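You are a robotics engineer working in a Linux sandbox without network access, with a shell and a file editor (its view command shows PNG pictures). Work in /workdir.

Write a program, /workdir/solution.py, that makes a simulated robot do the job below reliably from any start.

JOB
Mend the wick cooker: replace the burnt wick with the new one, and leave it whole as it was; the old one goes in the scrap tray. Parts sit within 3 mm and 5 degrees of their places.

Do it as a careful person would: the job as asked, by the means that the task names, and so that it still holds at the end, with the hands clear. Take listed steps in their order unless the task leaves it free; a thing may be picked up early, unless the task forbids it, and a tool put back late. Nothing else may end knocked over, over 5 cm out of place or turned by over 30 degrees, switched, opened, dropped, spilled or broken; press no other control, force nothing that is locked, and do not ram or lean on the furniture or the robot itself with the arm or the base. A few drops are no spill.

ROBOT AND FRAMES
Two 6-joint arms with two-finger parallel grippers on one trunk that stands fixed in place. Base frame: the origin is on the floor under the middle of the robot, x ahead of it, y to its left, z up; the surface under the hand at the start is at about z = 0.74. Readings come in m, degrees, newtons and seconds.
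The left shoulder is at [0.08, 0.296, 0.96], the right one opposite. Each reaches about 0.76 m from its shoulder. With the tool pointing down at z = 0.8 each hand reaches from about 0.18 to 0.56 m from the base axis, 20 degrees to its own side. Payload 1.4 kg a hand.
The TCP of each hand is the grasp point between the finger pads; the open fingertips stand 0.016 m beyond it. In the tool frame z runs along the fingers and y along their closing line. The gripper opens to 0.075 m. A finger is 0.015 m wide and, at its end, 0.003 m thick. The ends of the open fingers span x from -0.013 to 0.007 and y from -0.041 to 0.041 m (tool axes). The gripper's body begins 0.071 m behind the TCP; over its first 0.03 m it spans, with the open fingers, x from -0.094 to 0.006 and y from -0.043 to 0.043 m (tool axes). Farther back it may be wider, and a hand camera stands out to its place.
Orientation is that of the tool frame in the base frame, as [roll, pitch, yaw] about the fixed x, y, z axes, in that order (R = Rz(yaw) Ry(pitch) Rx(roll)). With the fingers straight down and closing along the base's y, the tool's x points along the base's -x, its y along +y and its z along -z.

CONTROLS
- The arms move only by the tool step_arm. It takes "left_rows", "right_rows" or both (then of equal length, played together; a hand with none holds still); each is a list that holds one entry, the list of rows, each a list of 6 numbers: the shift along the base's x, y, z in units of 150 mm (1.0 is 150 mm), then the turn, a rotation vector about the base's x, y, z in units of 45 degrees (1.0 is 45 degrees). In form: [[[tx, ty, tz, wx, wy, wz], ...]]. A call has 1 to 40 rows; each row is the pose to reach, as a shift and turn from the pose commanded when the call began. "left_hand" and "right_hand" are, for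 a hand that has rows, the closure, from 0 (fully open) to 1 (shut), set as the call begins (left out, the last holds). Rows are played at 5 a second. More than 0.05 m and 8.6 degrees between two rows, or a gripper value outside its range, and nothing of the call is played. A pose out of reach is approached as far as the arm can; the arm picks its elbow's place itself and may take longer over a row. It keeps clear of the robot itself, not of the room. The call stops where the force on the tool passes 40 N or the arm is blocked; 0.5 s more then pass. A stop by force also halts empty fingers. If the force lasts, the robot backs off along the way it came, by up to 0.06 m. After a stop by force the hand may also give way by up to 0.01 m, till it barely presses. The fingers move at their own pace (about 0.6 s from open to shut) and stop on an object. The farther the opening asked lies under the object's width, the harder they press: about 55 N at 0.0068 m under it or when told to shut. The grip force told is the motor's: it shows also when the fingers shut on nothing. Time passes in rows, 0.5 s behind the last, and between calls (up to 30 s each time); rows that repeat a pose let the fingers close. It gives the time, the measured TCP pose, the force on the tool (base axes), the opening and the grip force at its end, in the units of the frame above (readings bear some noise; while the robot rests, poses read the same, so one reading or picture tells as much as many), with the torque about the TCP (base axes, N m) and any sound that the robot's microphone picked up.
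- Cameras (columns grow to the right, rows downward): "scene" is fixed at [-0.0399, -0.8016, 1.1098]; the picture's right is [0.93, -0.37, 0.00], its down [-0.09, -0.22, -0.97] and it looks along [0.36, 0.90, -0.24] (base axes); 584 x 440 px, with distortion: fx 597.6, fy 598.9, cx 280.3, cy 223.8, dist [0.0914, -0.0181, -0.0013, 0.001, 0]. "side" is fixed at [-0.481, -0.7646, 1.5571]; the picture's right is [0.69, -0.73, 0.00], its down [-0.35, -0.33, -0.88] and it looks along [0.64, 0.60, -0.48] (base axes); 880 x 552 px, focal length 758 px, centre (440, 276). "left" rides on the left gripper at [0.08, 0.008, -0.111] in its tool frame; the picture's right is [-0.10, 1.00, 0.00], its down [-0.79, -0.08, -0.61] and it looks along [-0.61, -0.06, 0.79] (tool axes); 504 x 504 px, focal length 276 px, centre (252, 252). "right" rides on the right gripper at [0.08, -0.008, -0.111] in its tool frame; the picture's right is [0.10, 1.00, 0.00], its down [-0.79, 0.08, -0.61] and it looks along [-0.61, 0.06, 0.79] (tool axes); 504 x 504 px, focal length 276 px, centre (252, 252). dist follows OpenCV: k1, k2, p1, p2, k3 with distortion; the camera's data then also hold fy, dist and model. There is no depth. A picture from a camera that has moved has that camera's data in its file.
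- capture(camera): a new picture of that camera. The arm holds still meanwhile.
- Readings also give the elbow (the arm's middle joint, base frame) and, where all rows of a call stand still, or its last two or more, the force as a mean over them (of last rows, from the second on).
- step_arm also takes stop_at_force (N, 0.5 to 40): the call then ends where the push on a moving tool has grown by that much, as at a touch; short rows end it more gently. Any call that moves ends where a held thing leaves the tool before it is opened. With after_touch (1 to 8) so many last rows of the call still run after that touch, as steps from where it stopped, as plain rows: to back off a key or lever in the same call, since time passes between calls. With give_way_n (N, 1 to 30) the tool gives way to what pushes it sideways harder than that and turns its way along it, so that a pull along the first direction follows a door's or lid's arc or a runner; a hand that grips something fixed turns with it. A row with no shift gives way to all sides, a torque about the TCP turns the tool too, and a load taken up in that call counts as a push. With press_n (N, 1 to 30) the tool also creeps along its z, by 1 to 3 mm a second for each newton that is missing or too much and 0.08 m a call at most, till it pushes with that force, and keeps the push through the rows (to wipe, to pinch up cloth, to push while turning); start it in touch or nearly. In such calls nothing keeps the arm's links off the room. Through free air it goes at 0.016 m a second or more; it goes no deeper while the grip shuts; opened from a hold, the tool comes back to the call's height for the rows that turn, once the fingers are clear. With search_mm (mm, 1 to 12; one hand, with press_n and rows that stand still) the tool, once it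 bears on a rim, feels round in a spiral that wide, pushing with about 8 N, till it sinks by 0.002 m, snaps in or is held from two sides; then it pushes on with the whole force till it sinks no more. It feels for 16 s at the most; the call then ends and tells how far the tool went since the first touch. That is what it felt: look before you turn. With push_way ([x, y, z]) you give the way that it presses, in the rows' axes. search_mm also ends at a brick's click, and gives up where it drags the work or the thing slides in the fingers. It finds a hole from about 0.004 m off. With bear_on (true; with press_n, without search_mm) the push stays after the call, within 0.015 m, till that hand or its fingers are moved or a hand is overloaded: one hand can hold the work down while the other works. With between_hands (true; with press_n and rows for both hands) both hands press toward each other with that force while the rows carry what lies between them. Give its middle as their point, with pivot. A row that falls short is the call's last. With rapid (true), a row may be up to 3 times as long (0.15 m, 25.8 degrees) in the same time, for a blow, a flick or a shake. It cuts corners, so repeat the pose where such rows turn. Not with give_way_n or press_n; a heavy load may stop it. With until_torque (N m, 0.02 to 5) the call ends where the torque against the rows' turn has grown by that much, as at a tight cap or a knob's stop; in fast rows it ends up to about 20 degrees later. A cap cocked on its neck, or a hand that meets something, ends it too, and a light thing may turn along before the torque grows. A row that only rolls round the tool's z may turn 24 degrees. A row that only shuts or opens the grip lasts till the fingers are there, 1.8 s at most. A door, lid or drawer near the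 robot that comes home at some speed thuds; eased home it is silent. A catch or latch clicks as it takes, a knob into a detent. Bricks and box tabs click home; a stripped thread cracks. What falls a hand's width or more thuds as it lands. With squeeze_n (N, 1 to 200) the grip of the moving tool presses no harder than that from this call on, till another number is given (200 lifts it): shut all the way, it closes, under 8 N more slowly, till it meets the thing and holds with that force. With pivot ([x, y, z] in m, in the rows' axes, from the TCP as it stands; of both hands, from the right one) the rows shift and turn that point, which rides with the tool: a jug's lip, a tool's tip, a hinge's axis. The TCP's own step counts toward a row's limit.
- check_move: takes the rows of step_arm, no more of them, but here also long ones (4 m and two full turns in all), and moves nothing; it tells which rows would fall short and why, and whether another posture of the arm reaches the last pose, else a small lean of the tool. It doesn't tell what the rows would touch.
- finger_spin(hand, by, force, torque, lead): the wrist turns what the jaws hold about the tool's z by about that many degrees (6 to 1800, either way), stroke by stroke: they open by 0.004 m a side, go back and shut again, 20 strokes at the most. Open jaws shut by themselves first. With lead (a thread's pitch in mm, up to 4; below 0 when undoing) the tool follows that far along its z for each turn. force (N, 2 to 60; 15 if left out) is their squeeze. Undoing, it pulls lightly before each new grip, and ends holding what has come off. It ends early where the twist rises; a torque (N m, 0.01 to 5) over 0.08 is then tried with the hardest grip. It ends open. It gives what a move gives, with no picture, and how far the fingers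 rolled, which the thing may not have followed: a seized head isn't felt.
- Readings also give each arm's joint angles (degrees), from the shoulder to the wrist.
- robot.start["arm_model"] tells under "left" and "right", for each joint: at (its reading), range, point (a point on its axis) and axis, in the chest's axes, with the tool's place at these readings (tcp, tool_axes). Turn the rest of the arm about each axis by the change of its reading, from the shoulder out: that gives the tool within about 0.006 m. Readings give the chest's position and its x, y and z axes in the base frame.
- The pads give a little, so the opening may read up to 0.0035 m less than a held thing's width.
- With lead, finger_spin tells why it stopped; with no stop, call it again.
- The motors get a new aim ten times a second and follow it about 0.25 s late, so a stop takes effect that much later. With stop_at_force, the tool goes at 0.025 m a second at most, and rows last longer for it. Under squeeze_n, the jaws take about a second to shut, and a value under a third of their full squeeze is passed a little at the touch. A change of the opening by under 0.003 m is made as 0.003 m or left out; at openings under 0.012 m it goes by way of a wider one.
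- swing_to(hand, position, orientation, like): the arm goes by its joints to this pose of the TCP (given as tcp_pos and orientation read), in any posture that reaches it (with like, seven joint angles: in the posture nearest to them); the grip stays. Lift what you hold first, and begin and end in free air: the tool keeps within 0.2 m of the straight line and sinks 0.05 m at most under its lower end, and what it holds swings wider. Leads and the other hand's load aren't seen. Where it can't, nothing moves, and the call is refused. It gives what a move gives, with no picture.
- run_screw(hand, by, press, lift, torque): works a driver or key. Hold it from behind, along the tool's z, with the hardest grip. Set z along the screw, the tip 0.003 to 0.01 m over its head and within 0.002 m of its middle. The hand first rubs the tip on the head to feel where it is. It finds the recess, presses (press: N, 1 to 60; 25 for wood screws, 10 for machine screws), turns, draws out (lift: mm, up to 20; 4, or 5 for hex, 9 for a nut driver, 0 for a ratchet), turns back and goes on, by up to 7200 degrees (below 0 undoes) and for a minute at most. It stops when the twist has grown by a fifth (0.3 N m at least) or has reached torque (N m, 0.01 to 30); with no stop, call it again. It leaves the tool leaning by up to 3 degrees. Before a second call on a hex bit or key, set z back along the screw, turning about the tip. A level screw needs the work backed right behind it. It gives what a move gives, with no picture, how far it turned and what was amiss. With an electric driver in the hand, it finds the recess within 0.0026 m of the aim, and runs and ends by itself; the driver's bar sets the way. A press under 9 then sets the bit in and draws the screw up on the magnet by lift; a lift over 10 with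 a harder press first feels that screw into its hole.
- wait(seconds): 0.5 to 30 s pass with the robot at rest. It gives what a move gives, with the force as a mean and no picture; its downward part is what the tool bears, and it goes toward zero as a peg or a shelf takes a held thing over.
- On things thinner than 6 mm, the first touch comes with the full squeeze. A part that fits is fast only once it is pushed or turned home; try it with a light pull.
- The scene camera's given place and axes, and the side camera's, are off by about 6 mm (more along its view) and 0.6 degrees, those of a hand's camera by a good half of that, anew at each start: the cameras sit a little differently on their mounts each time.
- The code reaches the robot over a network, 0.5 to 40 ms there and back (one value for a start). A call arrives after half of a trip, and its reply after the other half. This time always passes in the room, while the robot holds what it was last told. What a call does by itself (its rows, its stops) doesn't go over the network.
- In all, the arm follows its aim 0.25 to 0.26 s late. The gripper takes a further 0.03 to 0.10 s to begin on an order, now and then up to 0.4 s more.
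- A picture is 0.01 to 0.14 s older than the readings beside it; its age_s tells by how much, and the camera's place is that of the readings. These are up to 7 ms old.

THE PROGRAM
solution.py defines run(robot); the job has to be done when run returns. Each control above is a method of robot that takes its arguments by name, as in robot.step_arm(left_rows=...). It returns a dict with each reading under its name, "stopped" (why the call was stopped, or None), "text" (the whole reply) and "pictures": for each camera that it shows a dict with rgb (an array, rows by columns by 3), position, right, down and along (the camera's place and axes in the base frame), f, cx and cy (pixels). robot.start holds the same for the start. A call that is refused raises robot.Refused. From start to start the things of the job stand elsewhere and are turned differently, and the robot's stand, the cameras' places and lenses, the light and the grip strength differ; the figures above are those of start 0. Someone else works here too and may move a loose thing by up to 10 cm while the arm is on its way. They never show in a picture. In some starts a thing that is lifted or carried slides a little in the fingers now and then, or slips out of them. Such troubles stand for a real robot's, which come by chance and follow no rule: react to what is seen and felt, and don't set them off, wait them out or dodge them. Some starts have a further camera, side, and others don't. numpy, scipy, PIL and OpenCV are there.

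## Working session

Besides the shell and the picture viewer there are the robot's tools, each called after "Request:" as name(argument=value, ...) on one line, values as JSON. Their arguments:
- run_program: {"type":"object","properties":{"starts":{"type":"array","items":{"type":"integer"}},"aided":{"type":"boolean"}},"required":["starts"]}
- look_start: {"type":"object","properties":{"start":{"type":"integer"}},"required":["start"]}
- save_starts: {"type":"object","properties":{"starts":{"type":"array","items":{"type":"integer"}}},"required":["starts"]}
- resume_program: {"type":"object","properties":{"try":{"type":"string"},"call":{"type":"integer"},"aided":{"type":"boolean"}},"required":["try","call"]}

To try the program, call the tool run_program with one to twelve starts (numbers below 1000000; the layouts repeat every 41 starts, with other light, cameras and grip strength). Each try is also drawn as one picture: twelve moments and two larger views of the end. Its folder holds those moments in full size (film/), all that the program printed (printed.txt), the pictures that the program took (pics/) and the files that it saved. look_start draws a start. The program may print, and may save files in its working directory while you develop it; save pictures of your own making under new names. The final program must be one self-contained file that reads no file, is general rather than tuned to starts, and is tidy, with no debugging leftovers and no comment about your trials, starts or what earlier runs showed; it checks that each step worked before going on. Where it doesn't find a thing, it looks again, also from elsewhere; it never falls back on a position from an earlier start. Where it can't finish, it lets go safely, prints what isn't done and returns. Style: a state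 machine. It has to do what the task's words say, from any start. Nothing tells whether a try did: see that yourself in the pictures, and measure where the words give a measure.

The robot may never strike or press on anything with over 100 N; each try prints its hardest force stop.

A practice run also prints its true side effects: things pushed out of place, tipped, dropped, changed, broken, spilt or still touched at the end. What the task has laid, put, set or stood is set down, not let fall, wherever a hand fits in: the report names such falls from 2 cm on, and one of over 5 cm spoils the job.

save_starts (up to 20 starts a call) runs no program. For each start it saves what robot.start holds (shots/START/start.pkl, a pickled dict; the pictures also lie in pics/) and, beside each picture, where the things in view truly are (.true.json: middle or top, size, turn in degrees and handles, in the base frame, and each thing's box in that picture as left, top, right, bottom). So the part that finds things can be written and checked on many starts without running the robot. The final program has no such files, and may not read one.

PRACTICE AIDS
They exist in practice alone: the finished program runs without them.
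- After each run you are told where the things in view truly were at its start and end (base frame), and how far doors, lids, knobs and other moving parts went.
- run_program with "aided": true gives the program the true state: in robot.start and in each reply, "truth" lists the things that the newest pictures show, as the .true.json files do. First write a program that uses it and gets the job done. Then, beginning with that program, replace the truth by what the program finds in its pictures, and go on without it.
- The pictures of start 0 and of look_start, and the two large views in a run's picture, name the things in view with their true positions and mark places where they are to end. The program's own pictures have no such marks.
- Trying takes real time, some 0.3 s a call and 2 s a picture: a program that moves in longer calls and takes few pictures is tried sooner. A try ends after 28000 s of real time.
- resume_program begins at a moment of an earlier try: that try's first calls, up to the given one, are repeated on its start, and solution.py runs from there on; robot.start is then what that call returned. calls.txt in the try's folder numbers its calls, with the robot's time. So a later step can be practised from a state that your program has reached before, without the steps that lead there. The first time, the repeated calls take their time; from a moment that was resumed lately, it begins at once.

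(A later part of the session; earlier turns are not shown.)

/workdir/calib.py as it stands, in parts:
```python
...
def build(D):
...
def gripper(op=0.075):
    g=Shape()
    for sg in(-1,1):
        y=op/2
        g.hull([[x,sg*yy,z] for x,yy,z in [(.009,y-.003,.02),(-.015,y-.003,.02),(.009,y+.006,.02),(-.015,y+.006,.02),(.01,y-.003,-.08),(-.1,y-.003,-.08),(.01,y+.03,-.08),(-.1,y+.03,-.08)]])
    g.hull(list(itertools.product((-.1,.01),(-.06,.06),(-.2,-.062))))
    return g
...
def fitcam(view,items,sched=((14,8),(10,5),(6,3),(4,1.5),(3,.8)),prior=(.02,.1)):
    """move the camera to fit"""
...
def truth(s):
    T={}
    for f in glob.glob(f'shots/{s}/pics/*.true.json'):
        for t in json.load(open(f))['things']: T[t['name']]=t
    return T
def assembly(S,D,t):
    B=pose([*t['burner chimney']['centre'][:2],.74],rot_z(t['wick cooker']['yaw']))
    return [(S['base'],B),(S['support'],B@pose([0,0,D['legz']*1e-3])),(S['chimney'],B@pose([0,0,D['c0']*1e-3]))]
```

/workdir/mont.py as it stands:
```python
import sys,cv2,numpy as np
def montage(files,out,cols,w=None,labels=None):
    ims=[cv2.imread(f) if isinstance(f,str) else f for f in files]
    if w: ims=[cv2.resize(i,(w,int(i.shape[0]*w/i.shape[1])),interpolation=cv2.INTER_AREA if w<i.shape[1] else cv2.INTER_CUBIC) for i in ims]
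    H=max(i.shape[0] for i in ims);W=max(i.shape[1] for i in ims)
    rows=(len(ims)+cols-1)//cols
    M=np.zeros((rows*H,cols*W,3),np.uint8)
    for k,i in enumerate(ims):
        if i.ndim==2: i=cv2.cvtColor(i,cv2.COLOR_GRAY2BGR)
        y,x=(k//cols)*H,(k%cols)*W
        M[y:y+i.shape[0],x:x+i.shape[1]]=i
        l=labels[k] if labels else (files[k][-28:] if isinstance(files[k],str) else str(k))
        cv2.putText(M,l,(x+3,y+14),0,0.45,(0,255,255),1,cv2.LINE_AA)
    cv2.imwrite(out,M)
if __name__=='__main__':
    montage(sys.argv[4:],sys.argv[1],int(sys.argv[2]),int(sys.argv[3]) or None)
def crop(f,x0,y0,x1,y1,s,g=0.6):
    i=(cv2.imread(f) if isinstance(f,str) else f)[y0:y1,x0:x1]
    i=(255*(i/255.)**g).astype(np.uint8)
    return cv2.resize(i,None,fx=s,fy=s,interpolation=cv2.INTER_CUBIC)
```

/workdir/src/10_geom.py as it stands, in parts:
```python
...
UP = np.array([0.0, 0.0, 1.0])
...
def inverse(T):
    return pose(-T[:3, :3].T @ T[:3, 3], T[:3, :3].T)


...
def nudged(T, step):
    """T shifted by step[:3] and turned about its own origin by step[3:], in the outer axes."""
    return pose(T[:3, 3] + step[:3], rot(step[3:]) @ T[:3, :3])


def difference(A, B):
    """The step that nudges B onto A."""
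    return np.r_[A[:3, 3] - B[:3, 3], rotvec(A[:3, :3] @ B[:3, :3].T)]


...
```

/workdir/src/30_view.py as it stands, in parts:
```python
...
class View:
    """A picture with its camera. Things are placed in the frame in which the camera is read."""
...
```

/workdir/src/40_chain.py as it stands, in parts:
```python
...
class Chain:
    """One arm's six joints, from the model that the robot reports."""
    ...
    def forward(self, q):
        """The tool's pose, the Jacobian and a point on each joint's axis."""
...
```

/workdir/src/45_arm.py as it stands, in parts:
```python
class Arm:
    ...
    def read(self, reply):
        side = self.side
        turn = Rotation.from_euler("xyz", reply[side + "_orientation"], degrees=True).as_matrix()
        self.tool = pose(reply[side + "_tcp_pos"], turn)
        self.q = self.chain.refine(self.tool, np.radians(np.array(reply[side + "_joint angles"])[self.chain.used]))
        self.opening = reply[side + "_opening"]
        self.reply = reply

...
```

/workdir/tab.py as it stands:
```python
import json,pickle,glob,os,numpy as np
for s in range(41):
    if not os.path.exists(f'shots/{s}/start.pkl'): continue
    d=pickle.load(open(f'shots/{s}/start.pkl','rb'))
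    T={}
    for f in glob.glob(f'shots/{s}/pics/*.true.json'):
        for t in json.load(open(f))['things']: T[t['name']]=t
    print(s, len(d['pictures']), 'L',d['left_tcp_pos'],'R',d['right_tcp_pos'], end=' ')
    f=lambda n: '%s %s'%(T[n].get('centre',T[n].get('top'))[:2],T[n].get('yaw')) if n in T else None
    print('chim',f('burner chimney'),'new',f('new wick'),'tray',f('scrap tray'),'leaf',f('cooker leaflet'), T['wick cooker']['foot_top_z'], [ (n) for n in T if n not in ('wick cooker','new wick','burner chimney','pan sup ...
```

```bash
cd /workdir; python3 tab.py | cut -c1-220; cat baf.py; cat shots/0/pics/000_scene.true.json | head -c 3000; ls shots/0/pics
```

```text
0 4 L [0.3108, 0.2484, 1.0279] R [0.3988, -0.2974, 0.8828] chim [0.358, 0.193] -120.0 new [0.327, 0.008] -27.0 tray [0.25, -0.13] -90.0 leaf [0.627, 0.169] -94.0 [0.74, 0.892] []
1 4 L [0.3001, 0.2645, 1.0283] R [0.3954, -0.2985, 0.8836] chim [0.461, 0.266] -126.0 new [0.551, 0.068] 54.0 tray [0.4, -0.08] -90.0 leaf None [0.74, 0.892] ['stove scrap']
2 4 L [0.1595, 0.5333, 1.0259] R [0.3999, -0.3057, 0.8832] chim [0.513, 0.348] -156.0 new [0.526, 0.109] -12.0 tray [0.4, -0.03] -90.0 leaf None [0.74, 0.892] ['stove scrap']
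3 4 L [0.2461, 0.4802, 1.0257] R [0.3991, -0.3028, 0.8835] chim [0.468, 0.14] -123.0 new [0.555, -0.217] -53.0 tray [0.4, -0.18] -90.0 leaf None [0.74, 0.892] ['stove scrap']
4 4 L [0.3155, 0.2451, 1.0282] R [0.4002, -0.3022, 0.883] chim [0.441, 0.183] -71.0 new [0.487, -0.067] -176.0 tray [0.3, -0.18] -90.0 leaf None [0.74, 0.892] ['stove scrap']
5 4 L [0.3017, 0.3216, 1.0288] R [0.3984, -0.2959, 0.883] chim [0.478, 0.237] -132.0 new [0.393, 0.034] 122.0 tray [0.4, -0.13] -90.0 leaf None [0.74, 0.892] ['stove scrap']
6 4 L [0.2365, 0.4856, 1.0236] R [0.3984, -0.3015, 0.8889] chim [0.448, 0.121] -79.0 new [0.414, -0.037] -89.0 tray [0.35, -0.18] -90.0 leaf None [0.74, 0.892] ['stove scrap']
7 4 L [0.2488, 0.1204, 1.0286] R [0.2563, -0.0887, 1.0279] chim [0.478, 0.117] -25.0 new [0.578, -0.254] 68.0 tray [0.4, -0.23] -90.0 leaf None [0.74, 0.892] ['stove scrap']
8 4 L [0.2917, 0.1721, 1.0287] R [0.3998, -0.3024, 0.8831] chim [0.394, 0.15] -45.0 new [0.497, -0.065] -139.0 tray [0.35, -0.13] -90.0 leaf None [0.74, 0.892] ['stove scrap']
9 4 L [0.2272, 0.4958, 1.0245] R [0.3985, -0.3008, 0.8894] chim [0.522, 0.187] -61.0 new [0.612, -0.068] -132.0 tray [0.4, -0.18] -90.0 leaf None [0.74, 0.892] ['stove scrap']
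10 4 L [0.2486, 0.478, 1.0279] R [0.3932, -0.3019, 0.8841] chim [0.471, 0.134] -81.0 new [0.566, -0.241] 167.0 tray [0.4, -0.18] -90.0 leaf None [0.74, 0.892] ['stove scrap']
11 4 L [0.3137, 0.3571, 1.0285] R [0.3986, -0.3056, 0.8836] chim [0.478, 0.293] -49.0 new [0.582, 0.042] -7.0 tray [0.4, -0.03] -90.0 leaf None [0.74, 0.892] ['stove scrap']
12 4 L [0.3186, 0.2329, 1.029] R [0.3994, -0.3031, 0.8825] chim [0.413, 0.176] -60.0 new [0.478, -0.166] 84.0 tray [0.3, -0.23] -90.0 leaf [0.679, 0.09] -94.0 [0.74, 0.892] ['stove scrap']
13 4 L [0.327, 0.2619, 1.0282] R [0.3997, -0.3024, 0.8833] chim [0.455, 0.225] -92.0 new [0.643, 0.173] -159.0 tray [0.4, -0.03] -90.0 leaf None [0.74, 0.892] ['stove scrap']
14 4 L [0.302, 0.2531, 1.0292] R [0.3983, -0.3018, 0.8834] chim [0.399, 0.156] -104.0 new [0.331, -0.025] -21.0 tray [0.25, -0.23] -90.0 leaf [0.669, -0.019] -93.0 [0.74, 0.892] ['stove scrap']
15 4 L [0.1761, 0.5272, 1.0258] R [0.3993, -0.3056, 0.8833] chim [0.482, 0.309] -106.0 new [0.508, 0.018] 117.0 tray [0.35, -0.08] -90.0 leaf None [0.74, 0.892] ['stove scrap']
16 4 L [0.3181, 0.2339, 1.0284] R [0.3973, -0.3019, 0.8825] chim [0.456, 0.177] -48.0 new [0.58, -0.064] -40.0 tray [0.35, -0.08] -90.0 leaf None [0.74, 0.892] ['stove scrap']
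17 4 L [0.213, 0.5082, 1.0251] R [0.3991, -0.3002, 0.8837] chim [0.451, 0.192] -135.0 new [0.478, 0.001] 30.0 tray [0.35, -0.13] -90.0 leaf None [0.74, 0.892] ['stove scrap']
18 4 L [0.22, 0.5034, 1.029] R [0.3991, -0.3054, 0.883] chim [0.482, 0.196] -36.0 new [0.508, -0.035] -139.0 tray [0.4, -0.18] -90.0 leaf None [0.74, 0.892] ['stove scrap']
19 4 L [0.2577, 0.3042, 1.0271] R [0.3992, -0.3046, 0.8836] chim [0.422, 0.268] -53.0 new [0.52, 0.023] 93.0 tray [0.35, -0.03] -90.0 leaf None [0.74, 0.892] ['stove scrap']
20 4 L [0.2849, 0.2809, 1.0279] R [0.399, -0.305, 0.8833] chim [0.361, 0.259] -93.0 new [0.482, 0.013] 92.0 tray [0.3, -0.03] -90.0 leaf None [0.74, 0.892] ['stove scrap']
21 4 L [0.3078, 0.3036, 1.0245] R [0.2518, -0.1136, 1.0288] chim [0.452, 0.072] -145.0 new [0.49, -0.205] -135.0 tray [0.35, -0.23] -90.0 leaf None [0.74, 0.892] ['stove scrap']
22 4 L [0.3078, 0.2992, 1.024] R [0.2544, -0.1012, 1.0282] chim [0.375, 0.005] -93.0 new [0.578, 0.115] -131.0 tray [0.35, -0.23] -90.0 leaf None [0.74, 0.892] ['stove scrap']
23 4 L [0.2407, 0.4886, 1.0267] R [0.398, -0.2996, 0.8836] chim [0.506, 0.164] -119.0 new [0.644, -0.14] 73.0 tray [0.4, -0.18] -90.0 leaf None [0.74, 0.892] ['stove scrap']
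24 4 L [0.2448, 0.1149, 1.0307] R [0.3979, -0.3047, 0.8836] chim [0.514, 0.108] -50.0 new [0.636, -0.171] -2.0 tray [0.4, -0.13] -90.0 leaf None [0.74, 0.892] ['stove scrap']
25 4 L [0.2945, 0.1601, 1.0287] R [0.2549, -0.1083, 1.0285] chim [0.435, 0.07] -112.0 new [0.619, -0.18] 61.0 tray [0.4, -0.18] -90.0 leaf None [0.74, 0.892] ['stove scrap']
26 4 L [0.2254, 0.5004, 1.0256] R [0.4004, -0.2996, 0.8842] chim [0.452, 0.193] -58.0 new [0.588, -0.174] -84.0 tray [0.35, -0.13] -90.0 leaf None [0.74, 0.892] ['stove scrap']
27 4 L [0.3221, 0.2322, 1.0278] R [0.2574, -0.0872, 1.0283] chim [0.449, 0.148] -39.0 new [0.52, -0.148] -173.0 tray [0.4, -0.18] -90.0 leaf None [0.74, 0.892] ['stove scrap']
28 4 L [0.2984, 0.1493, 1.0278] R [0.3969, -0.3066, 0.8831] chim [0.349, 0.132] -49.0 new [0.475, -0.167] 81.0 tray [0.3, -0.18] -90.0 leaf None [0.74, 0.892] ['stove scrap']
29 4 L [0.3192, 0.2352, 1.0296] R [0.3989, -0.3028, 0.8827] chim [0.486, 0.163] -129.0 new [0.625, -0.061] -176.0 tray [0.4, -0.18] -90.0 leaf None [0.74, 0.892] ['stove scrap']
30 4 L [0.2307, 0.4909, 1.0291] R [0.3995, -0.3006, 0.8829] chim [0.505, 0.173] -82.0 new [0.568, -0.121] -50.0 tray [0.4, -0.13] -90.0 leaf None [0.74, 0.892] ['stove scrap']
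31 4 L [0.2844, 0.2788, 1.0274] R [0.3924, -0.3056, 0.8876] chim [0.471, 0.267] -39.0 new [0.547, 0.009] -40.0 tray [0.4, -0.13] -90.0 leaf None [0.74, 0.892] ['stove scrap']
32 4 L [0.2803, 0.1812, 1.0289] R [0.3981, -0.3019, 0.8834] chim [0.375, 0.149] -113.0 new [0.514, -0.206] -84.0 tray [0.25, -0.18] -90.0 leaf [0.663, 0.081] -94.0 [0.74, 0.892] ['stove scrap']
33 4 L [0.3169, 0.2994, 1.028] R [0.3979, -0.3034, 0.8833] chim [0.463, 0.199] -77.0 new [0.576, -0.063] 178.0 tray [0.4, -0.08] -90.0 leaf None [0.74, 0.892] ['stove scrap']
34 4 L [0.2884, 0.1669, 1.0291] R [0.249, -0.1169, 1.0283] chim [0.425, 0.106] -53.0 new [0.489, -0.197] -175.0 tray [0.35, -0.23] -90.0 leaf None [0.74, 0.892] ['stove scrap']
35 4 L [0.2815, 0.1759, 1.0285] R [0.399, -0.3051, 0.8828] chim [0.467, 0.141] -131.0 new [0.458, -0.086] 24.0 tray [0.35, -0.23] -90.0 leaf None [0.74, 0.892] ['stove scrap']
36 4 L [0.2906, 0.1669, 1.0289] R [0.2576, -0.0948, 1.0281] chim [0.298, 0.108] -65.0 new [0.403, -0.134] -130.0 tray [0.25, -0.13] -90.0 leaf [0.655, 0.082] -95.0 [0.74, 0.892] ['stove scrap']
37 4 L [0.324, 0.2315, 1.0279] R [0.2575, -0.0931, 1.0275] chim [0.464, 0.138] -114.0 new [0.585, -0.071] 145.0 tray [0.4, -0.18] -90.0 leaf None [0.74, 0.892] ['stove scrap']
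38 4 L [0.295, 0.27, 1.0283] R [0.3978, -0.3062, 0.8829] chim [0.324, 0.183] -133.0 new [0.45, -0.008] -115.0 tray [0.25, -0.08] -90.0 leaf [0.637, 0.077] -89.0 [0.74, 0.892] ['stove scrap']
39 4 L [0.3087, 0.296, 1.0271] R [0.3199, -0.2365, 1.0288] chim [0.429, -0.03] -163.0 new [0.355, -0.256] -132.0 tray [0.247, -0.368] 166.0 leaf [0.6, -0.352] -128.0 [0.74, 0.892] ['stove scrap']
40 4 L [0.2826, 0.1829, 1.028] R [0.2566, -0.0853, 1.0284] chim [0.426, 0.113] -98.0 new [0.583, -0.104] -137.0 tray [0.35, -0.13] -90.0 leaf None [0.74, 0.892] ['stove scrap']
from calib import *
from mont import *
np.set_printoptions(suppress=True,precision=2,linewidth=160)
V=np.array([[7,3,16],[7,8,-8],[7,21,-48],[7,0.5,16],[-9,0.5,15],[-20,0.5,3],[-60,0.5,-42],[7,0.5,-58],[7,21,-58]],float)
E=[(0,1),(1,2),(3,4),(4,5),(5,6),(3,7),(0,3)]
def model(V,op,side):
    s=Shape(); s.SPACING=.0015
    for sg in(-1,1):
        W=(V*1e-3+[0,op/2,0])*[1,sg,1]
        for i,j in E+([(7,8)] if sg==(-1 if side=='left' else 1) else []):
            n=N[(i,j)]; s.crease(W[i]+np.outer((np.arange(n)+.5)/n,W[j]-W[i]),unit(W[j]-W[i]))
    return s
N={(i,j):max(3,round(np.linalg.norm(V[i]-V[j])/1.5)) for i,j in E+[(7,8)]}
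obs=[]
for s in range(41):
    d=pickle.load(open(f'shots/{s}/start.pkl','rb'))
    for h in ('left','right'):
        v=View(d['pictures'][h]); v.camera=inverse(tcp(d,h))@v.camera; C0=v.camera.copy()
        best=[]
        for dx,dy in itertools.product((-.004,0,.004),repeat=2):
            v.camera=shifted(C0,C0[:3,:3]@[dx,dy,0]); q=fitcam(v,[(model(V,.075,h),np.eye(4))],((10,5),(6,3),(4,2)),(.005,.007)); best.append((q[0],v.camera))
        v.camera=max(best,key=lambda b:b[0])[1]
        obs.append((v,C0,h))
V0=V.copy(); sig=np.ones_like(V)*4; sig[[0,1,2,3,7,8],0]=.5; sig[[0,3],2]=.7; sig[[3,4,5,6,7],1]=.7
for reach,sg in ((8,4),(6,3),(5,2),(4,1.5),(3,1),(3,.8),(3,.7),(3,.7)):
    H=np.diag(sig.ravel()**-2); g=H@(V0-V).ravel(); back=[];qs=[]
    Ms={h:[model(V,.075,h)]+[model(V+1e-3*e.reshape(V.shape),.075,h) for e in np.eye(V.size)] for h in('left','right')}
    for v,C0,h in obs:
        p,px,n,keep=v.outline(Ms[h][0],np.eye(4)); off,st=v.edge_candidates(px,n,reach); J=[];C=v.camera
        for a in range(6):
            v.camera=nudged(C,np.eye(6)[a]*1e-5); J.append(((v.project(p)-px)*n).sum(1)/1e-5)
        v.camera=C
        for m in Ms[h][1:]: J.append(((v.project(m.points[keep])-px)*n).sum(1)/1e-3)
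        A=np.array(J).T; w=st*np.exp(-.5*(off/sg)**2); w/=w.sum(1,keepdims=True)+.15; qs.append((st*(abs(off)<1)).max(1).mean())
        Hh=A.T@(A*w.sum(1)[:,None])/4; gg=A.T@(w*off).sum(1)/4; L=np.diag([.003**-2]*3+[.005**-2]*3); Hh[:6,:6]+=L; gg[:6]+=L@difference(C0,C)
        Hc=np.linalg.inv(Hh[:6,:6]); H+=Hh[6:,6:]-Hh[6:,:6]@Hc@Hh[:6,6:]; g+=gg[6:]-Hh[6:,:6]@Hc@gg[:6]; back.append((Hc,Hh[:6,6:],gg[:6]))
    dx=np.linalg.solve(H,g); V+=dx.reshape(V.shape)
    for o,(Hc,Hx,gg) in zip(obs,back): o[0].camera=nudged(o[0].camera,Hc@(gg-Hx@dx))
print(np.sort(qs)[[0,1,2,5,20,41,80]]); print(V)
dd=np.array([difference(v.camera,C0)*np.repeat([1e3,57.3],3) for v,C0,h in obs]); print(dd[0::2].mean(0),dd[1::2].mean(0),dd.std(0),abs(dd).max(0))
o=np.argsort(qs)
montage([draw(obs[i][0],[(Ms[obs[i][2]][0],np.eye(4))],3,.5)[520:1200,100:1500] for i in (o[0],o[41])],'v/a.png',1)
rec=pickle.load(open('runs/007_start8/rec.pkl','rb'))
print(np.array([(inverse(r['L'])@View(r['pic']).camera)[:3,3]*1e3 for r in rec if r['cam']=='left'])[::6])
{"time_s": 0.0, "things": [{"name": "wick cooker", "centre": [0.351, 0.197, 0.816], "size": [0.19, 0.205, 0.152], "yaw": -120.0, "tilt": 0, "foot_top_z": [0.74, 0.892], "box": [224, 204, 325, 301]}, {"name": "new wick", "centre": [0.327, 0.008, 0.765], "size": [0.056, 0.056, 0.05], "yaw": -27.0, "tilt": 0, "foot_top_z": [0.74, 0.79], "box": [280, 287, 317, 328]}, {"name": "burner chimney", "centre": [0.358, 0.193, 0.844], "size": [0.078, 0.078, 0.099], "yaw": -120.0, "tilt": 0, "foot_top_z": [0.795, 0.894], "box": [252, 202, 295, 255]}, {"name": "pan support", "centre": [0.358, 0.192, 0.897], "size": [0.18, 0.18, 0.034], "yaw": -120.0, "tilt": 0, "foot_top_z": [0.88, 0.914], "box": [246, 186, 324, 222]}, {"name": "burnt wick", "centre": [0.358, 0.193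, 0.82], "size": [0.056, 0.056, 0.05], "yaw": -120.0, "tilt": 0, "foot_top_z": [0.795, 0.845]}, {"name": "scrap tray", "centre": [0.25, -0.13, 0.754], "size": [0.15, 0.12, 0.028], "yaw": -90.0, "tilt": 0, "foot_top_z": [0.74, 0.768], "box": [256, 324, 351, 396]}, {"name": "cooker leaflet", "centre": [0.627, 0.169, 0.873], "size": [0.42, 0.193, 0.265], "yaw": -94.0, "tilt": 0, "foot_top_z": [0.74, 1.005], "box": [320, 128, 495, 317]}]}000_left.json
000_left.png
000_left.true.json
000_right.json
000_right.png
000_right.true.json
000_scene.json
000_scene.png
000_scene.true.json
000_side.json
000_side.png
000_side.true.json
```

View /workdir/start0/pics/000_side.png

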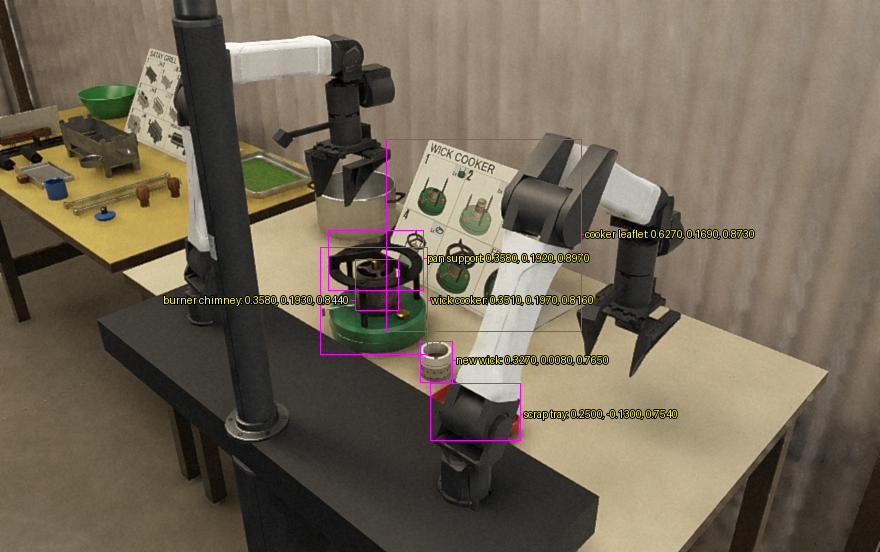

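```bash
cd /workdir; ls runs/007_start8 runs/007_start8/pics | head -80; python3 - <<'E'
import pickle
d=pickle.load(open('shots/0/start.pkl','rb'))
print(d.keys()); print(d['arm_model']['left'])
for k,p in d['pictures'].items(): print(k,{a:b for a,b in p.items() if a!='rgb'})
E
```

```text
runs/007_start8:
calls.txt
film
film.png
pics
printed.txt
rec.pkl
solution.py

runs/007_start8/pics:
000_left.json
000_left.png
000_right.json
000_right.png
000_scene.json
000_scene.png
000_side.json
000_side.png
002_left.json
002_left.png
006_left.json
006_left.png
023_left.json
023_left.png
028_left.json
028_left.png
031_left.json
031_left.png
033_left.json
033_left.png
035_left.json
035_left.png
038_left.json
038_left.png
043_left.json
043_left.png
054_left.json
054_left.png
057_left.json
057_left.png
061_left.json
061_left.png
063_left.json
063_left.png
066_left.json
066_left.png
068_left.json
068_left.png
070_left.json
070_left.png
080_left.json
080_left.png
083_left.json
083_left.png
086_left.json
086_left.png
088_left.json
088_left.png
090_left.json
090_left.png
093_left.json
093_left.png
095_left.json
095_left.png
100_left.json
100_left.png
111_left.json
111_left.png
113_left.json
113_left.png
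118_left.json
118_left.png
120_left.json
120_left.png
123_left.json
123_left.png
125_left.json
125_left.png
127_left.json
127_left.png
dict_keys(['stopped', 'text', 'time_s', 'left_tcp_pos', 'left_orientation', 'left_wrist_force', 'left_moment', 'left_opening', 'left_grasp_force', 'left_joint angles', 'left_elbow', 'right_tcp_pos', 'right_orientation', 'right_wrist_force', 'right_moment', 'right_opening', 'right_grasp_force', 'right_joint angles', 'right_elbow', 'chest position', 'chest axes', 'pictures', 'arm_model'])
{'at': [10.07, 6.04, 0.0, 87.15, 85.98, 90.15, 9.79], 'range': [[-148.0, 173.0], [-88.0, 118.0], [0.0, 0.0], [2.0, 175.0], [-88.0, 88.0], [2.0, 178.0], [-118.0, 118.0]], 'point': [[0.06, 0.3, -0.0409], [0.0797, 0.2965, 0.0], [0.0797, 0.2965, 0.0], [0.107, 0.2916, 0.2625], [0.3512, 0.2483, 0.3088], [0.3911, 0.2412, 0.2354], [0.3528, 0.2481, 0.1995]], 'axis': [[0.0, 0.0, -1.0], [0.1748, 0.9846, 0.0], [0.0, 0.0, 0.0], [0.1748, 0.9846, 0.0], [0.1748, 0.9846, 0.0], [0.9845, -0.1748, 0.0146], [-0.0148, 0.0, 0.9999]], 'slides': [False, False, False, False, False, False, False], 'tcp': [0.3107, 0.2483, 0.0679], 'tool_axes': [[-0.9999, 0.0049, -0.0148], [0.0049, 1.0, 0.0001], [0.0148, 0.0, -0.9999]]}
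scene {'position': array([-0.0399, -0.8016,  1.1098]), 'right': array([ 0.9288, -0.3706,  0.    ]), 'down': array([-0.0879, -0.2204, -0.9714]), 'along': array([ 0.36  ,  0.9023, -0.2373]), 'f': 597.6, 'cx': 280.3, 'cy': 223.8, 'fy': 598.9, 'dist': array([ 0.0914, -0.0181, -0.0013,  0.001 ,  0.    ]), 'model': 'radial', 'age_s': 0.034}
right {'position': array([ 0.3163, -0.3084,  0.9917]), 'right': array([-0.1247,  0.9922, -0.0045]), 'down': array([0.7754, 0.1003, 0.6235]), 'along': array([ 0.619 ,  0.0743, -0.7819]), 'f': 275.8, 'cx': 252.0, 'cy': 252.0, 'age_s': 0.042}
left {'position': array([0.2284, 0.2569, 1.138 ]), 'right': array([ 1.020e-01,  9.948e-01, -2.000e-04]), 'down': array([ 0.7778, -0.0796,  0.6236]), 'along': array([ 0.6202, -0.0638, -0.7818]), 'f': 275.8, 'cx': 252.0, 'cy': 252.0, 'age_s': 0.02}
side {'position': array([-0.481 , -0.7646,  1.5571]), 'right': array([ 0.6857, -0.7279,  0.    ]), 'down': array([-0.3487, -0.3285, -0.8778]), 'along': array([ 0.6389,  0.6019, -0.479 ]), 'f': 758.3, 'cx': 440.0, 'cy': 276.0, 'age_s': 0.025}
```

```bash
cd /workdir; python3 - <<'E'
import pickle,cv2,numpy as np
from mont import *
rec=pickle.load(open('runs/007_start8/rec.pkl','rb'))
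print([(i,r['tag'],r['cam']) for i,r in enumerate(rec)])
idx=[0,1,2,3,5,7,8,9,11,15,17,18,20,22,23,24,31,32,33,35,37,38,44,45]
montage([ (255*(rec[i]['pic']['rgb'][:,:,::-1]/255.)**.7).astype(np.uint8) for i in idx],'v/a.png',6,330,[f"{i} {rec[i]['tag']}" for i in idx])
E
```

```text
[(0, 'full', 'left'), (1, 'full', 'left'), (2, 'full', 'left'), (3, 'heldS', 'left'), (4, 'heldS', 'left'), (5, 'heldS', 'left'), (6, 'heldS', 'left'), (7, 'heldS', 'left'), (8, 'park', 'left'), (9, 'parked', 'left'), (10, 'parked', 'left'), (11, 'nosup', 'left'), (12, 'nosup', 'left'), (13, 'nosup', 'left'), (14, 'nosup', 'left'), (15, 'nosup', 'left'), (16, 'nosup', 'left'), (17, 'heldC', 'left'), (18, 'heldC', 'left'), (19, 'heldC', 'left'), (20, 'heldC', 'left'), (21, 'heldC', 'left'), (22, 'heldC', 'left'), (23, 'park', 'left'), (24, 'parked', 'left'), (25, 'parked', 'left'), (26, 'nochim', 'left'), (27, 'nochim', 'left'), (28, 'nochim', 'left'), (29, 'nochim', 'left'), (30, 'nochim', 'left'), (31, 'nochim', 'left'), (32, 'nochim', 'left'), (33, 'heldW', 'left'), (34, 'heldW', 'left'), (35, 'heldW', 'left'), (36, 'heldW', 'left'), (37, 'heldW', 'left'), (38, 'heldW', 'left'), (39, 'heldW', 'left'), (40, 'park', 'left'), (41, 'parked', 'left'), (42, 'parked', 'left'), (43, 'bare', 'left'), (44, 'bare', 'left'), (45, 'bare', 'left'), (46, 'bare', 'left'), (47, 'bare', 'left'), (48, 'bare', 'left'), (49, 'grip', 'right'), (50, 'grip', 'scene'), (51, 'grip', 'side'), (52, 'grip', 'right'), (53, 'grip', 'scene'), (54, 'grip', 'side'), (55, 'grip', 'right'), (56, 'grip', 'scene'), (57, 'grip', 'side')]
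```

View /workdir/v/a.png

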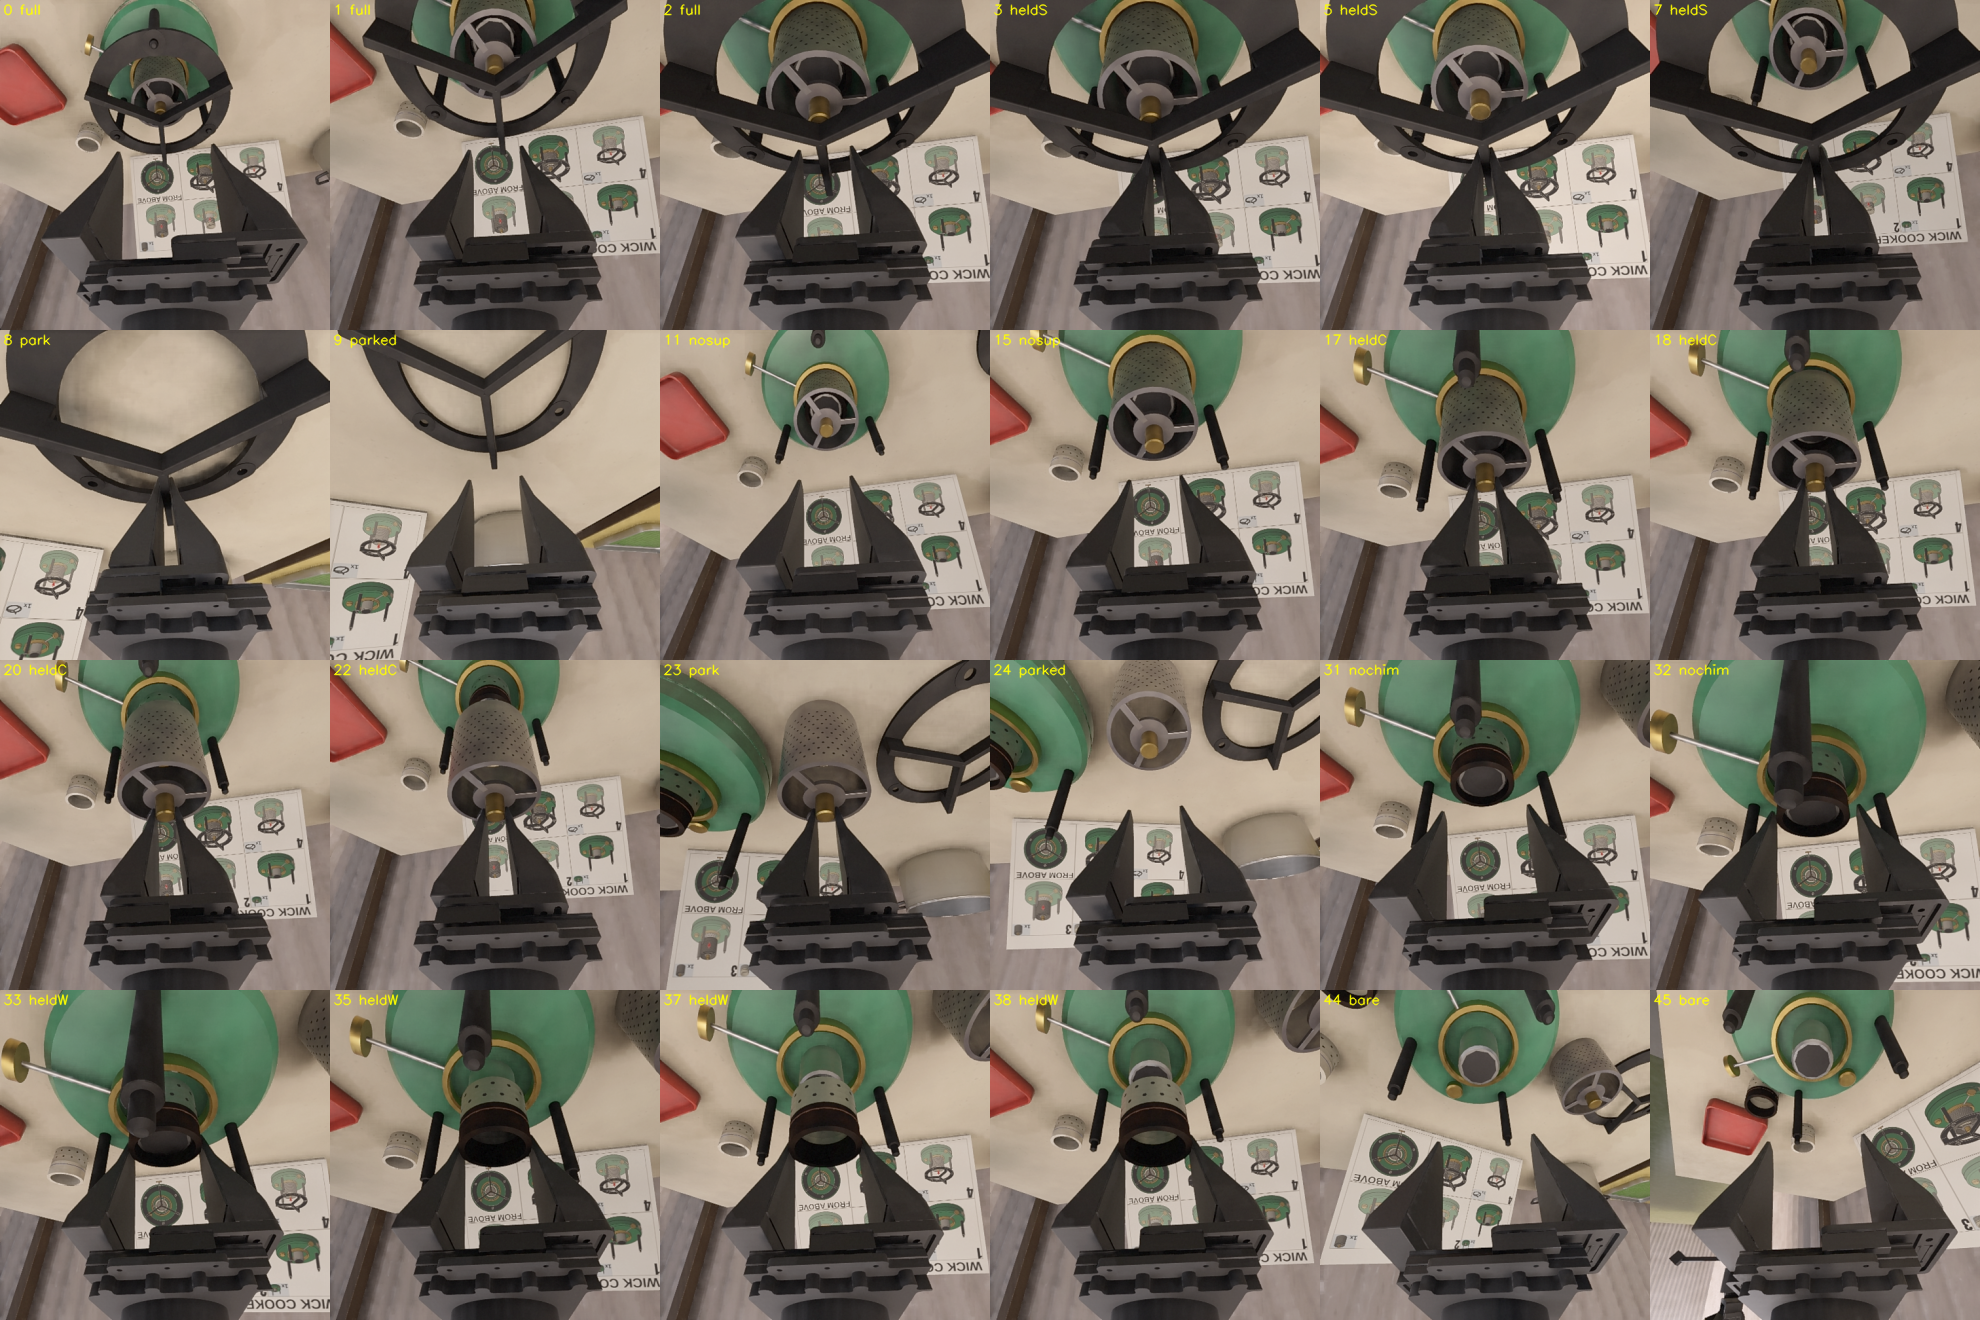

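```bash
cd /workdir; python3 - <<'E'
import pickle,cv2,numpy as np
from mont import *
ims=[];lab=[]
for s in (0,1,4,7,14,21,22,25,27,34,36,39):
    for h in ('right',):
        ims.append((255*(cv2.imread(f'shots/{s}/pics/000_{h}.png')/255.)**.8).astype(np.uint8)); lab.append(f'{s} {h}')
montage(ims,'v/a.png',4,504,lab)
E
```

```text
(no output)
```

View /workdir/v/a.png

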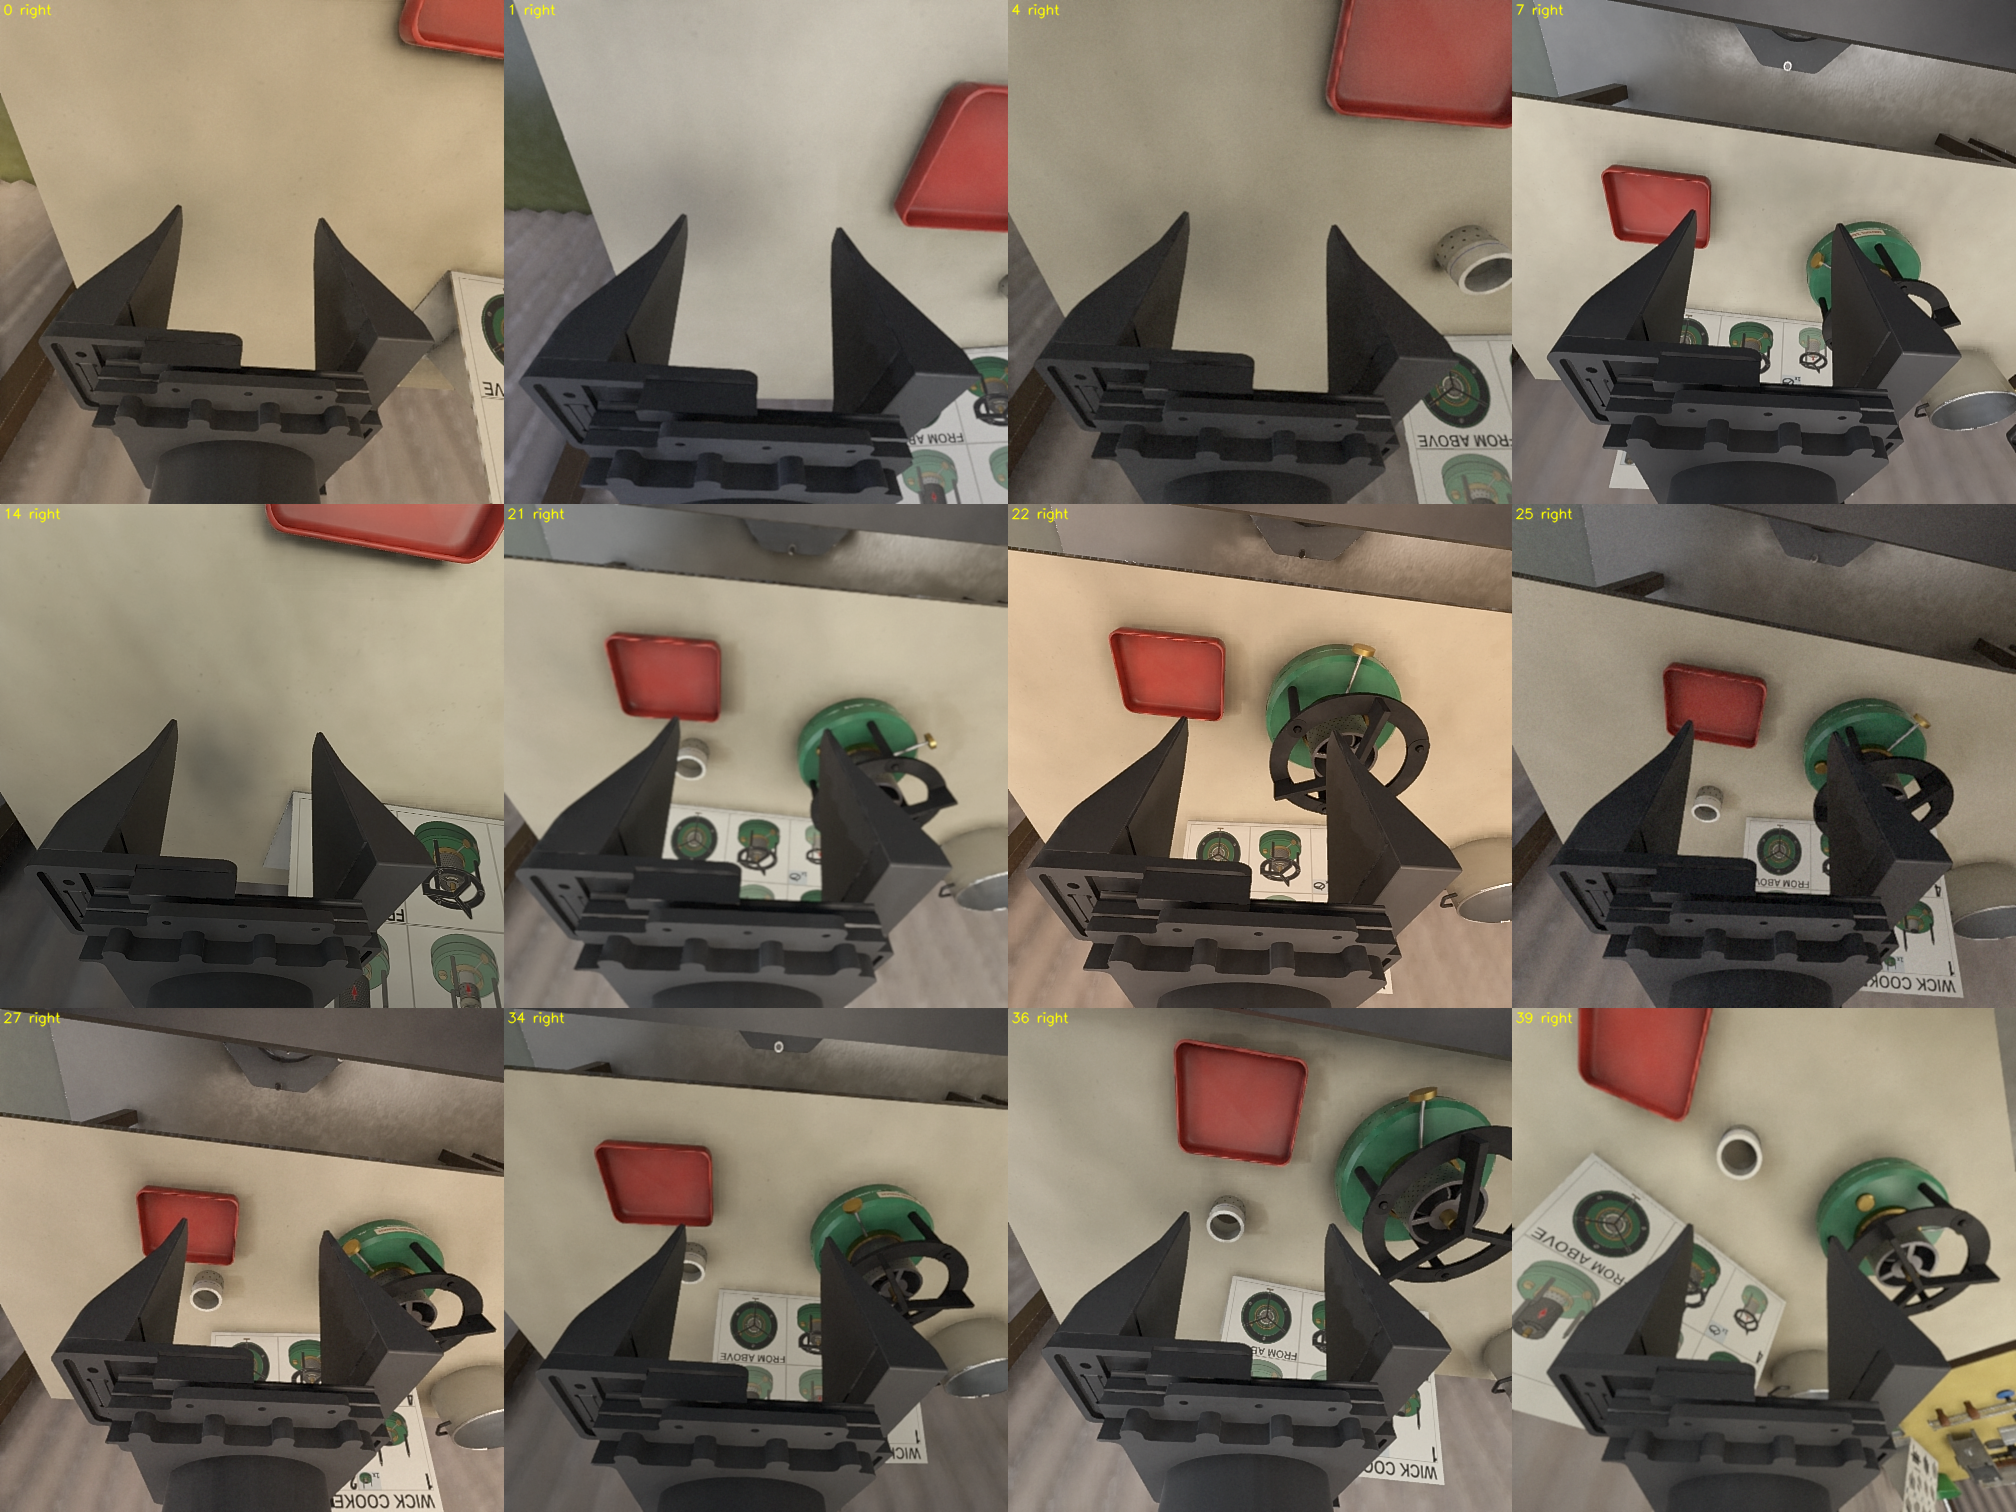

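```bash
cd /workdir; cat > t3.py <<'E'
from calib import *
exec(open('src/40_chain.py').read())
np.set_printoptions(suppress=True,precision=2,linewidth=180)
S=build(D)
st=pickle.load(open('shots/8/start.pkl','rb')); ch=Chain(st,'left')
rec=pickle.load(open('runs/007_start8/rec.pkl','rb'))
t=truth(8); A=assembly(S,D,t)
use={'full':(0,1,2),'nosup':(0,2),'nochim':(0,),'bare':(0,),'heldW':(0,),'heldC':(0,)}
obs=[];Cc=None
for i,r in enumerate(rec):
    if r['cam']!='left' or r['tag'] not in use: continue
    v=View(r['pic'],[(gripper(r['oL']),r['L'])]); C=v.camera.copy(); it=[A[k] for k in use[r['tag']]]
    if r['tag']=='bare': it.append((S['tube'],A[0][1]))
    if Cc is not None: v.camera=C@Cc
    v.blockers=[(gripper(r['oL']),v.camera@inverse(C)@r['L'])]
    q=fitcam(v,it,((25,14),(20,10),(14,8),(10,5),(6,3),(4,1.5),(3,.8))); Cc=inverse(C)@v.camera
    obs.append((r['qL'],inverse(r['L'])@C,v.camera.copy(),q,i,r['tag']))
pickle.dump(obs,open('obs8.pkl','wb'))
from scipy.optimize import least_squares
obs=[o for o in obs if o[3][0]>.45]
def res(x,sag):
    out=[]
    for q,M,C,_,_,_ in obs:
        T,J,P=ch.forward(q); d=x[:6].copy()
        if sag:
            for j in(1,2,3,4):
                ms=[(P[2]+P[3])/2,(P[3]+T[:3,3])/2,(P[3]+T[:3,3])/2][(0 if j<3 else 1):]
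                d[j]+=x[17+j]*sum(np.cross(m-P[j],-UP)@J[3:,j] for m in ms)
        W=nudged(A[0][1],np.r_[x[12:14],0,0,0,x[14]])@inverse(A[0][1])
        out.append(difference(W@C,ch.forward(q+d)[0]@nudged(M,x[6:12]))*np.repeat([1e3,57.3],3))
    return np.array(out)
for sag in(0,1):
    f=lambda x:np.r_[(res(x,sag)*np.repeat([1,4],3)).ravel(),x[:6]/.04,x[6:9]/.003,x[9:12]/.005,x[12:14]/.003,x[14]/.01,x[15:]/.1]
    x=least_squares(f,np.zeros(22),loss='soft_l1').x
    print('dq',np.degrees(x[:6]),'mount',x[6:12]*np.repeat([1e3,57.3],3),x[12:15]*1e3,x[18:]); R=res(x,sag); print('rms',R.std(0))
for o,r in zip(obs,R): print(o[4],o[5],np.degrees(o[0]).round(0),round(o[3][0],2),r)
E
python3 t3.py
```

```text
dq [-0.39 -0.26  0.75  2.14 -0.38  1.05] mount [ 3.52 -0.77  1.01 -0.21  0.32  0.  ] [-9.04  0.09  4.31] [0. 0. 0. 0.]
rms [0.45 0.56 0.34 0.04 0.08 0.14]
dq [-0.38 -0.77 -0.12  2.19 -0.39  1.05] mount [ 3.64 -0.71  1.39 -0.22  0.29  0.  ] [-9.32  0.17  4.02] [0.01 0.02 0.01 0.04]
rms [0.35 0.52 0.36 0.04 0.08 0.13]
0 full [25.  6. 92. 64. 94. 10.] 0.71 [-0.54 -0.53  0.09  0.02  0.06  0.22]
1 full [25. 15. 90. 51. 93.  8.] 0.78 [-0.7  -1.12  0.06  0.03 -0.   -0.14]
2 full [ 24.  16. 101.  39.  93.   8.] 0.73 [-0.36 -0.27 -0.15 -0.   -0.01 -0.09]
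11 nosup [25. 19. 78. 70. 91.  8.] 0.79 [ 0.32 -0.65  0.47  0.02  0.16  0.21]
12 nosup [ 26.  13.  96.  55. 105.  48.] 0.79 [ 0.14 -0.12  0.2  -0.05  0.01  0.14]
13 nosup [ 23.  12.  96.  51.  79. -30.] 0.81 [-0.16 -0.4   0.57  0.08 -0.08  0.08]
14 nosup [ 28. -13. 132.  19.  98.   8.] 0.81 [-0.04  0.57 -0.48  0.04 -0.08 -0.3 ]
15 nosup [ 25.  11. 103.  42.  94.   9.] 0.81 [-0.51 -0.62  0.08  0.01 -0.09 -0.06]
16 nosup [ 25.  11. 111.  34.  94.   9.] 0.83 [ 0.19  0.24 -0.31  0.01  0.02 -0.09]
17 heldC [ 26.  11. 111.  34.  94.   9.] 0.67 [ 0.31  0.41 -0.2  -0.03  0.03  0.  ]
18 heldC [ 26.  10. 109.  37.  94.   9.] 0.67 [ 0.23  0.21 -0.06  0.01  0.07  0.01]
19 heldC [ 25.   9. 105.  42.  94.   9.] 0.62 [-0.04  0.42 -0.03  0.01  0.04  0.02]
20 heldC [ 25.   8. 102.  46.  94.   9.] 0.58 [ 0.18  0.01  0.26 -0.    0.04  0.05]
21 heldC [25.  7. 98. 51. 94.  9.] 0.59 [-0.72  0.09 -0.04 -0.01 -0.11 -0.01]
22 heldC [25.  7. 91. 57. 94.  9.] 0.59 [ 0.23 -0.12  0.46  0.03  0.17  0.11]
26 nochim [25. 18. 80. 70. 92.  8.] 0.79 [ 0.15 -0.14  0.3  -0.06  0.08  0.22]
27 nochim [ 27.  11.  99.  53. 106.  48.] 0.77 [ 0.08 -0.2   0.3  -0.03  0.07  0.1 ]
28 nochim [ 23.  10. 100.  48.  79. -29.] 0.78 [ 0.02  0.08  0.44  0.02 -0.05 -0.01]
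29 nochim [ 29. -15. 133.  18.  99.   8.] 0.7 [ 0.03  1.35 -0.56  0.01 -0.14 -0.22]
30 nochim [ 26.  10. 108.  36.  94.   9.] 0.74 [-0.1  -0.52 -0.16  0.06 -0.16 -0.11]
31 nochim [ 25.  13. 112.  32.  94.   9.] 0.71 [ 0.37  0.04 -0.16  0.04  0.04  0.03]
32 nochim [ 25.  17. 116.  24.  94.   9.] 0.67 [ 0.31  0.83 -0.5   0.07  0.04 -0.02]
33 heldW [ 25.  17. 116.  24.  94.   9.] 0.7 [ 0.26  0.62 -0.48  0.01  0.08 -0.12]
34 heldW [ 25.  16. 114.  27.  94.   9.] 0.69 [ 0.38  0.27 -0.55  0.01  0.07 -0.03]
35 heldW [ 25.  14. 112.  30.  94.   9.] 0.7 [ 0.16 -0.11 -0.18  0.07  0.06 -0.07]
36 heldW [ 25.  13. 110.  34.  94.   9.] 0.7 [ 0.28 -0.06 -0.23 -0.01 -0.01 -0.05]
37 heldW [ 25.  11. 108.  37.  94.   9.] 0.7 [ 0.2   0.35 -0.33 -0.07 -0.07 -0.08]
38 heldW [ 25.  10. 105.  42.  94.   9.] 0.69 [ 0.2   0.59 -0.01 -0.04 -0.03  0.09]
39 heldW [25.  8. 93. 55. 94.  9.] 0.72 [-0.26  0.29  0.42 -0.03  0.01  0.1 ]
43 bare [24. 19. 78. 72. 92.  8.] 0.79 [-1.07 -0.35 -0.79 -0.06 -0.2   0.28]
44 bare [ 27.  13.  96.  55. 106.  48.] 0.81 [ 0.32 -0.45  0.45 -0.    0.05  0.24]
45 bare [ 24.  11.  98.  50.  79. -30.] 0.82 [ 0.06 -0.39  0.71  0.03 -0.01  0.06]
46 bare [ 28. -15. 132.  20.  98.   8.] 0.8 [-0.15  1.16 -0.14  0.08 -0.09 -0.15]
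47 bare [ 26.  12. 106.  38.  94.   9.] 0.83 [-0.21 -0.6   0.08  0.08 -0.08 -0.08]
48 bare [ 25.  13. 111.  34.  94.   9.] 0.8 [ 0.15 -0.32 -0.07 -0.02 -0.03 -0.12]
```

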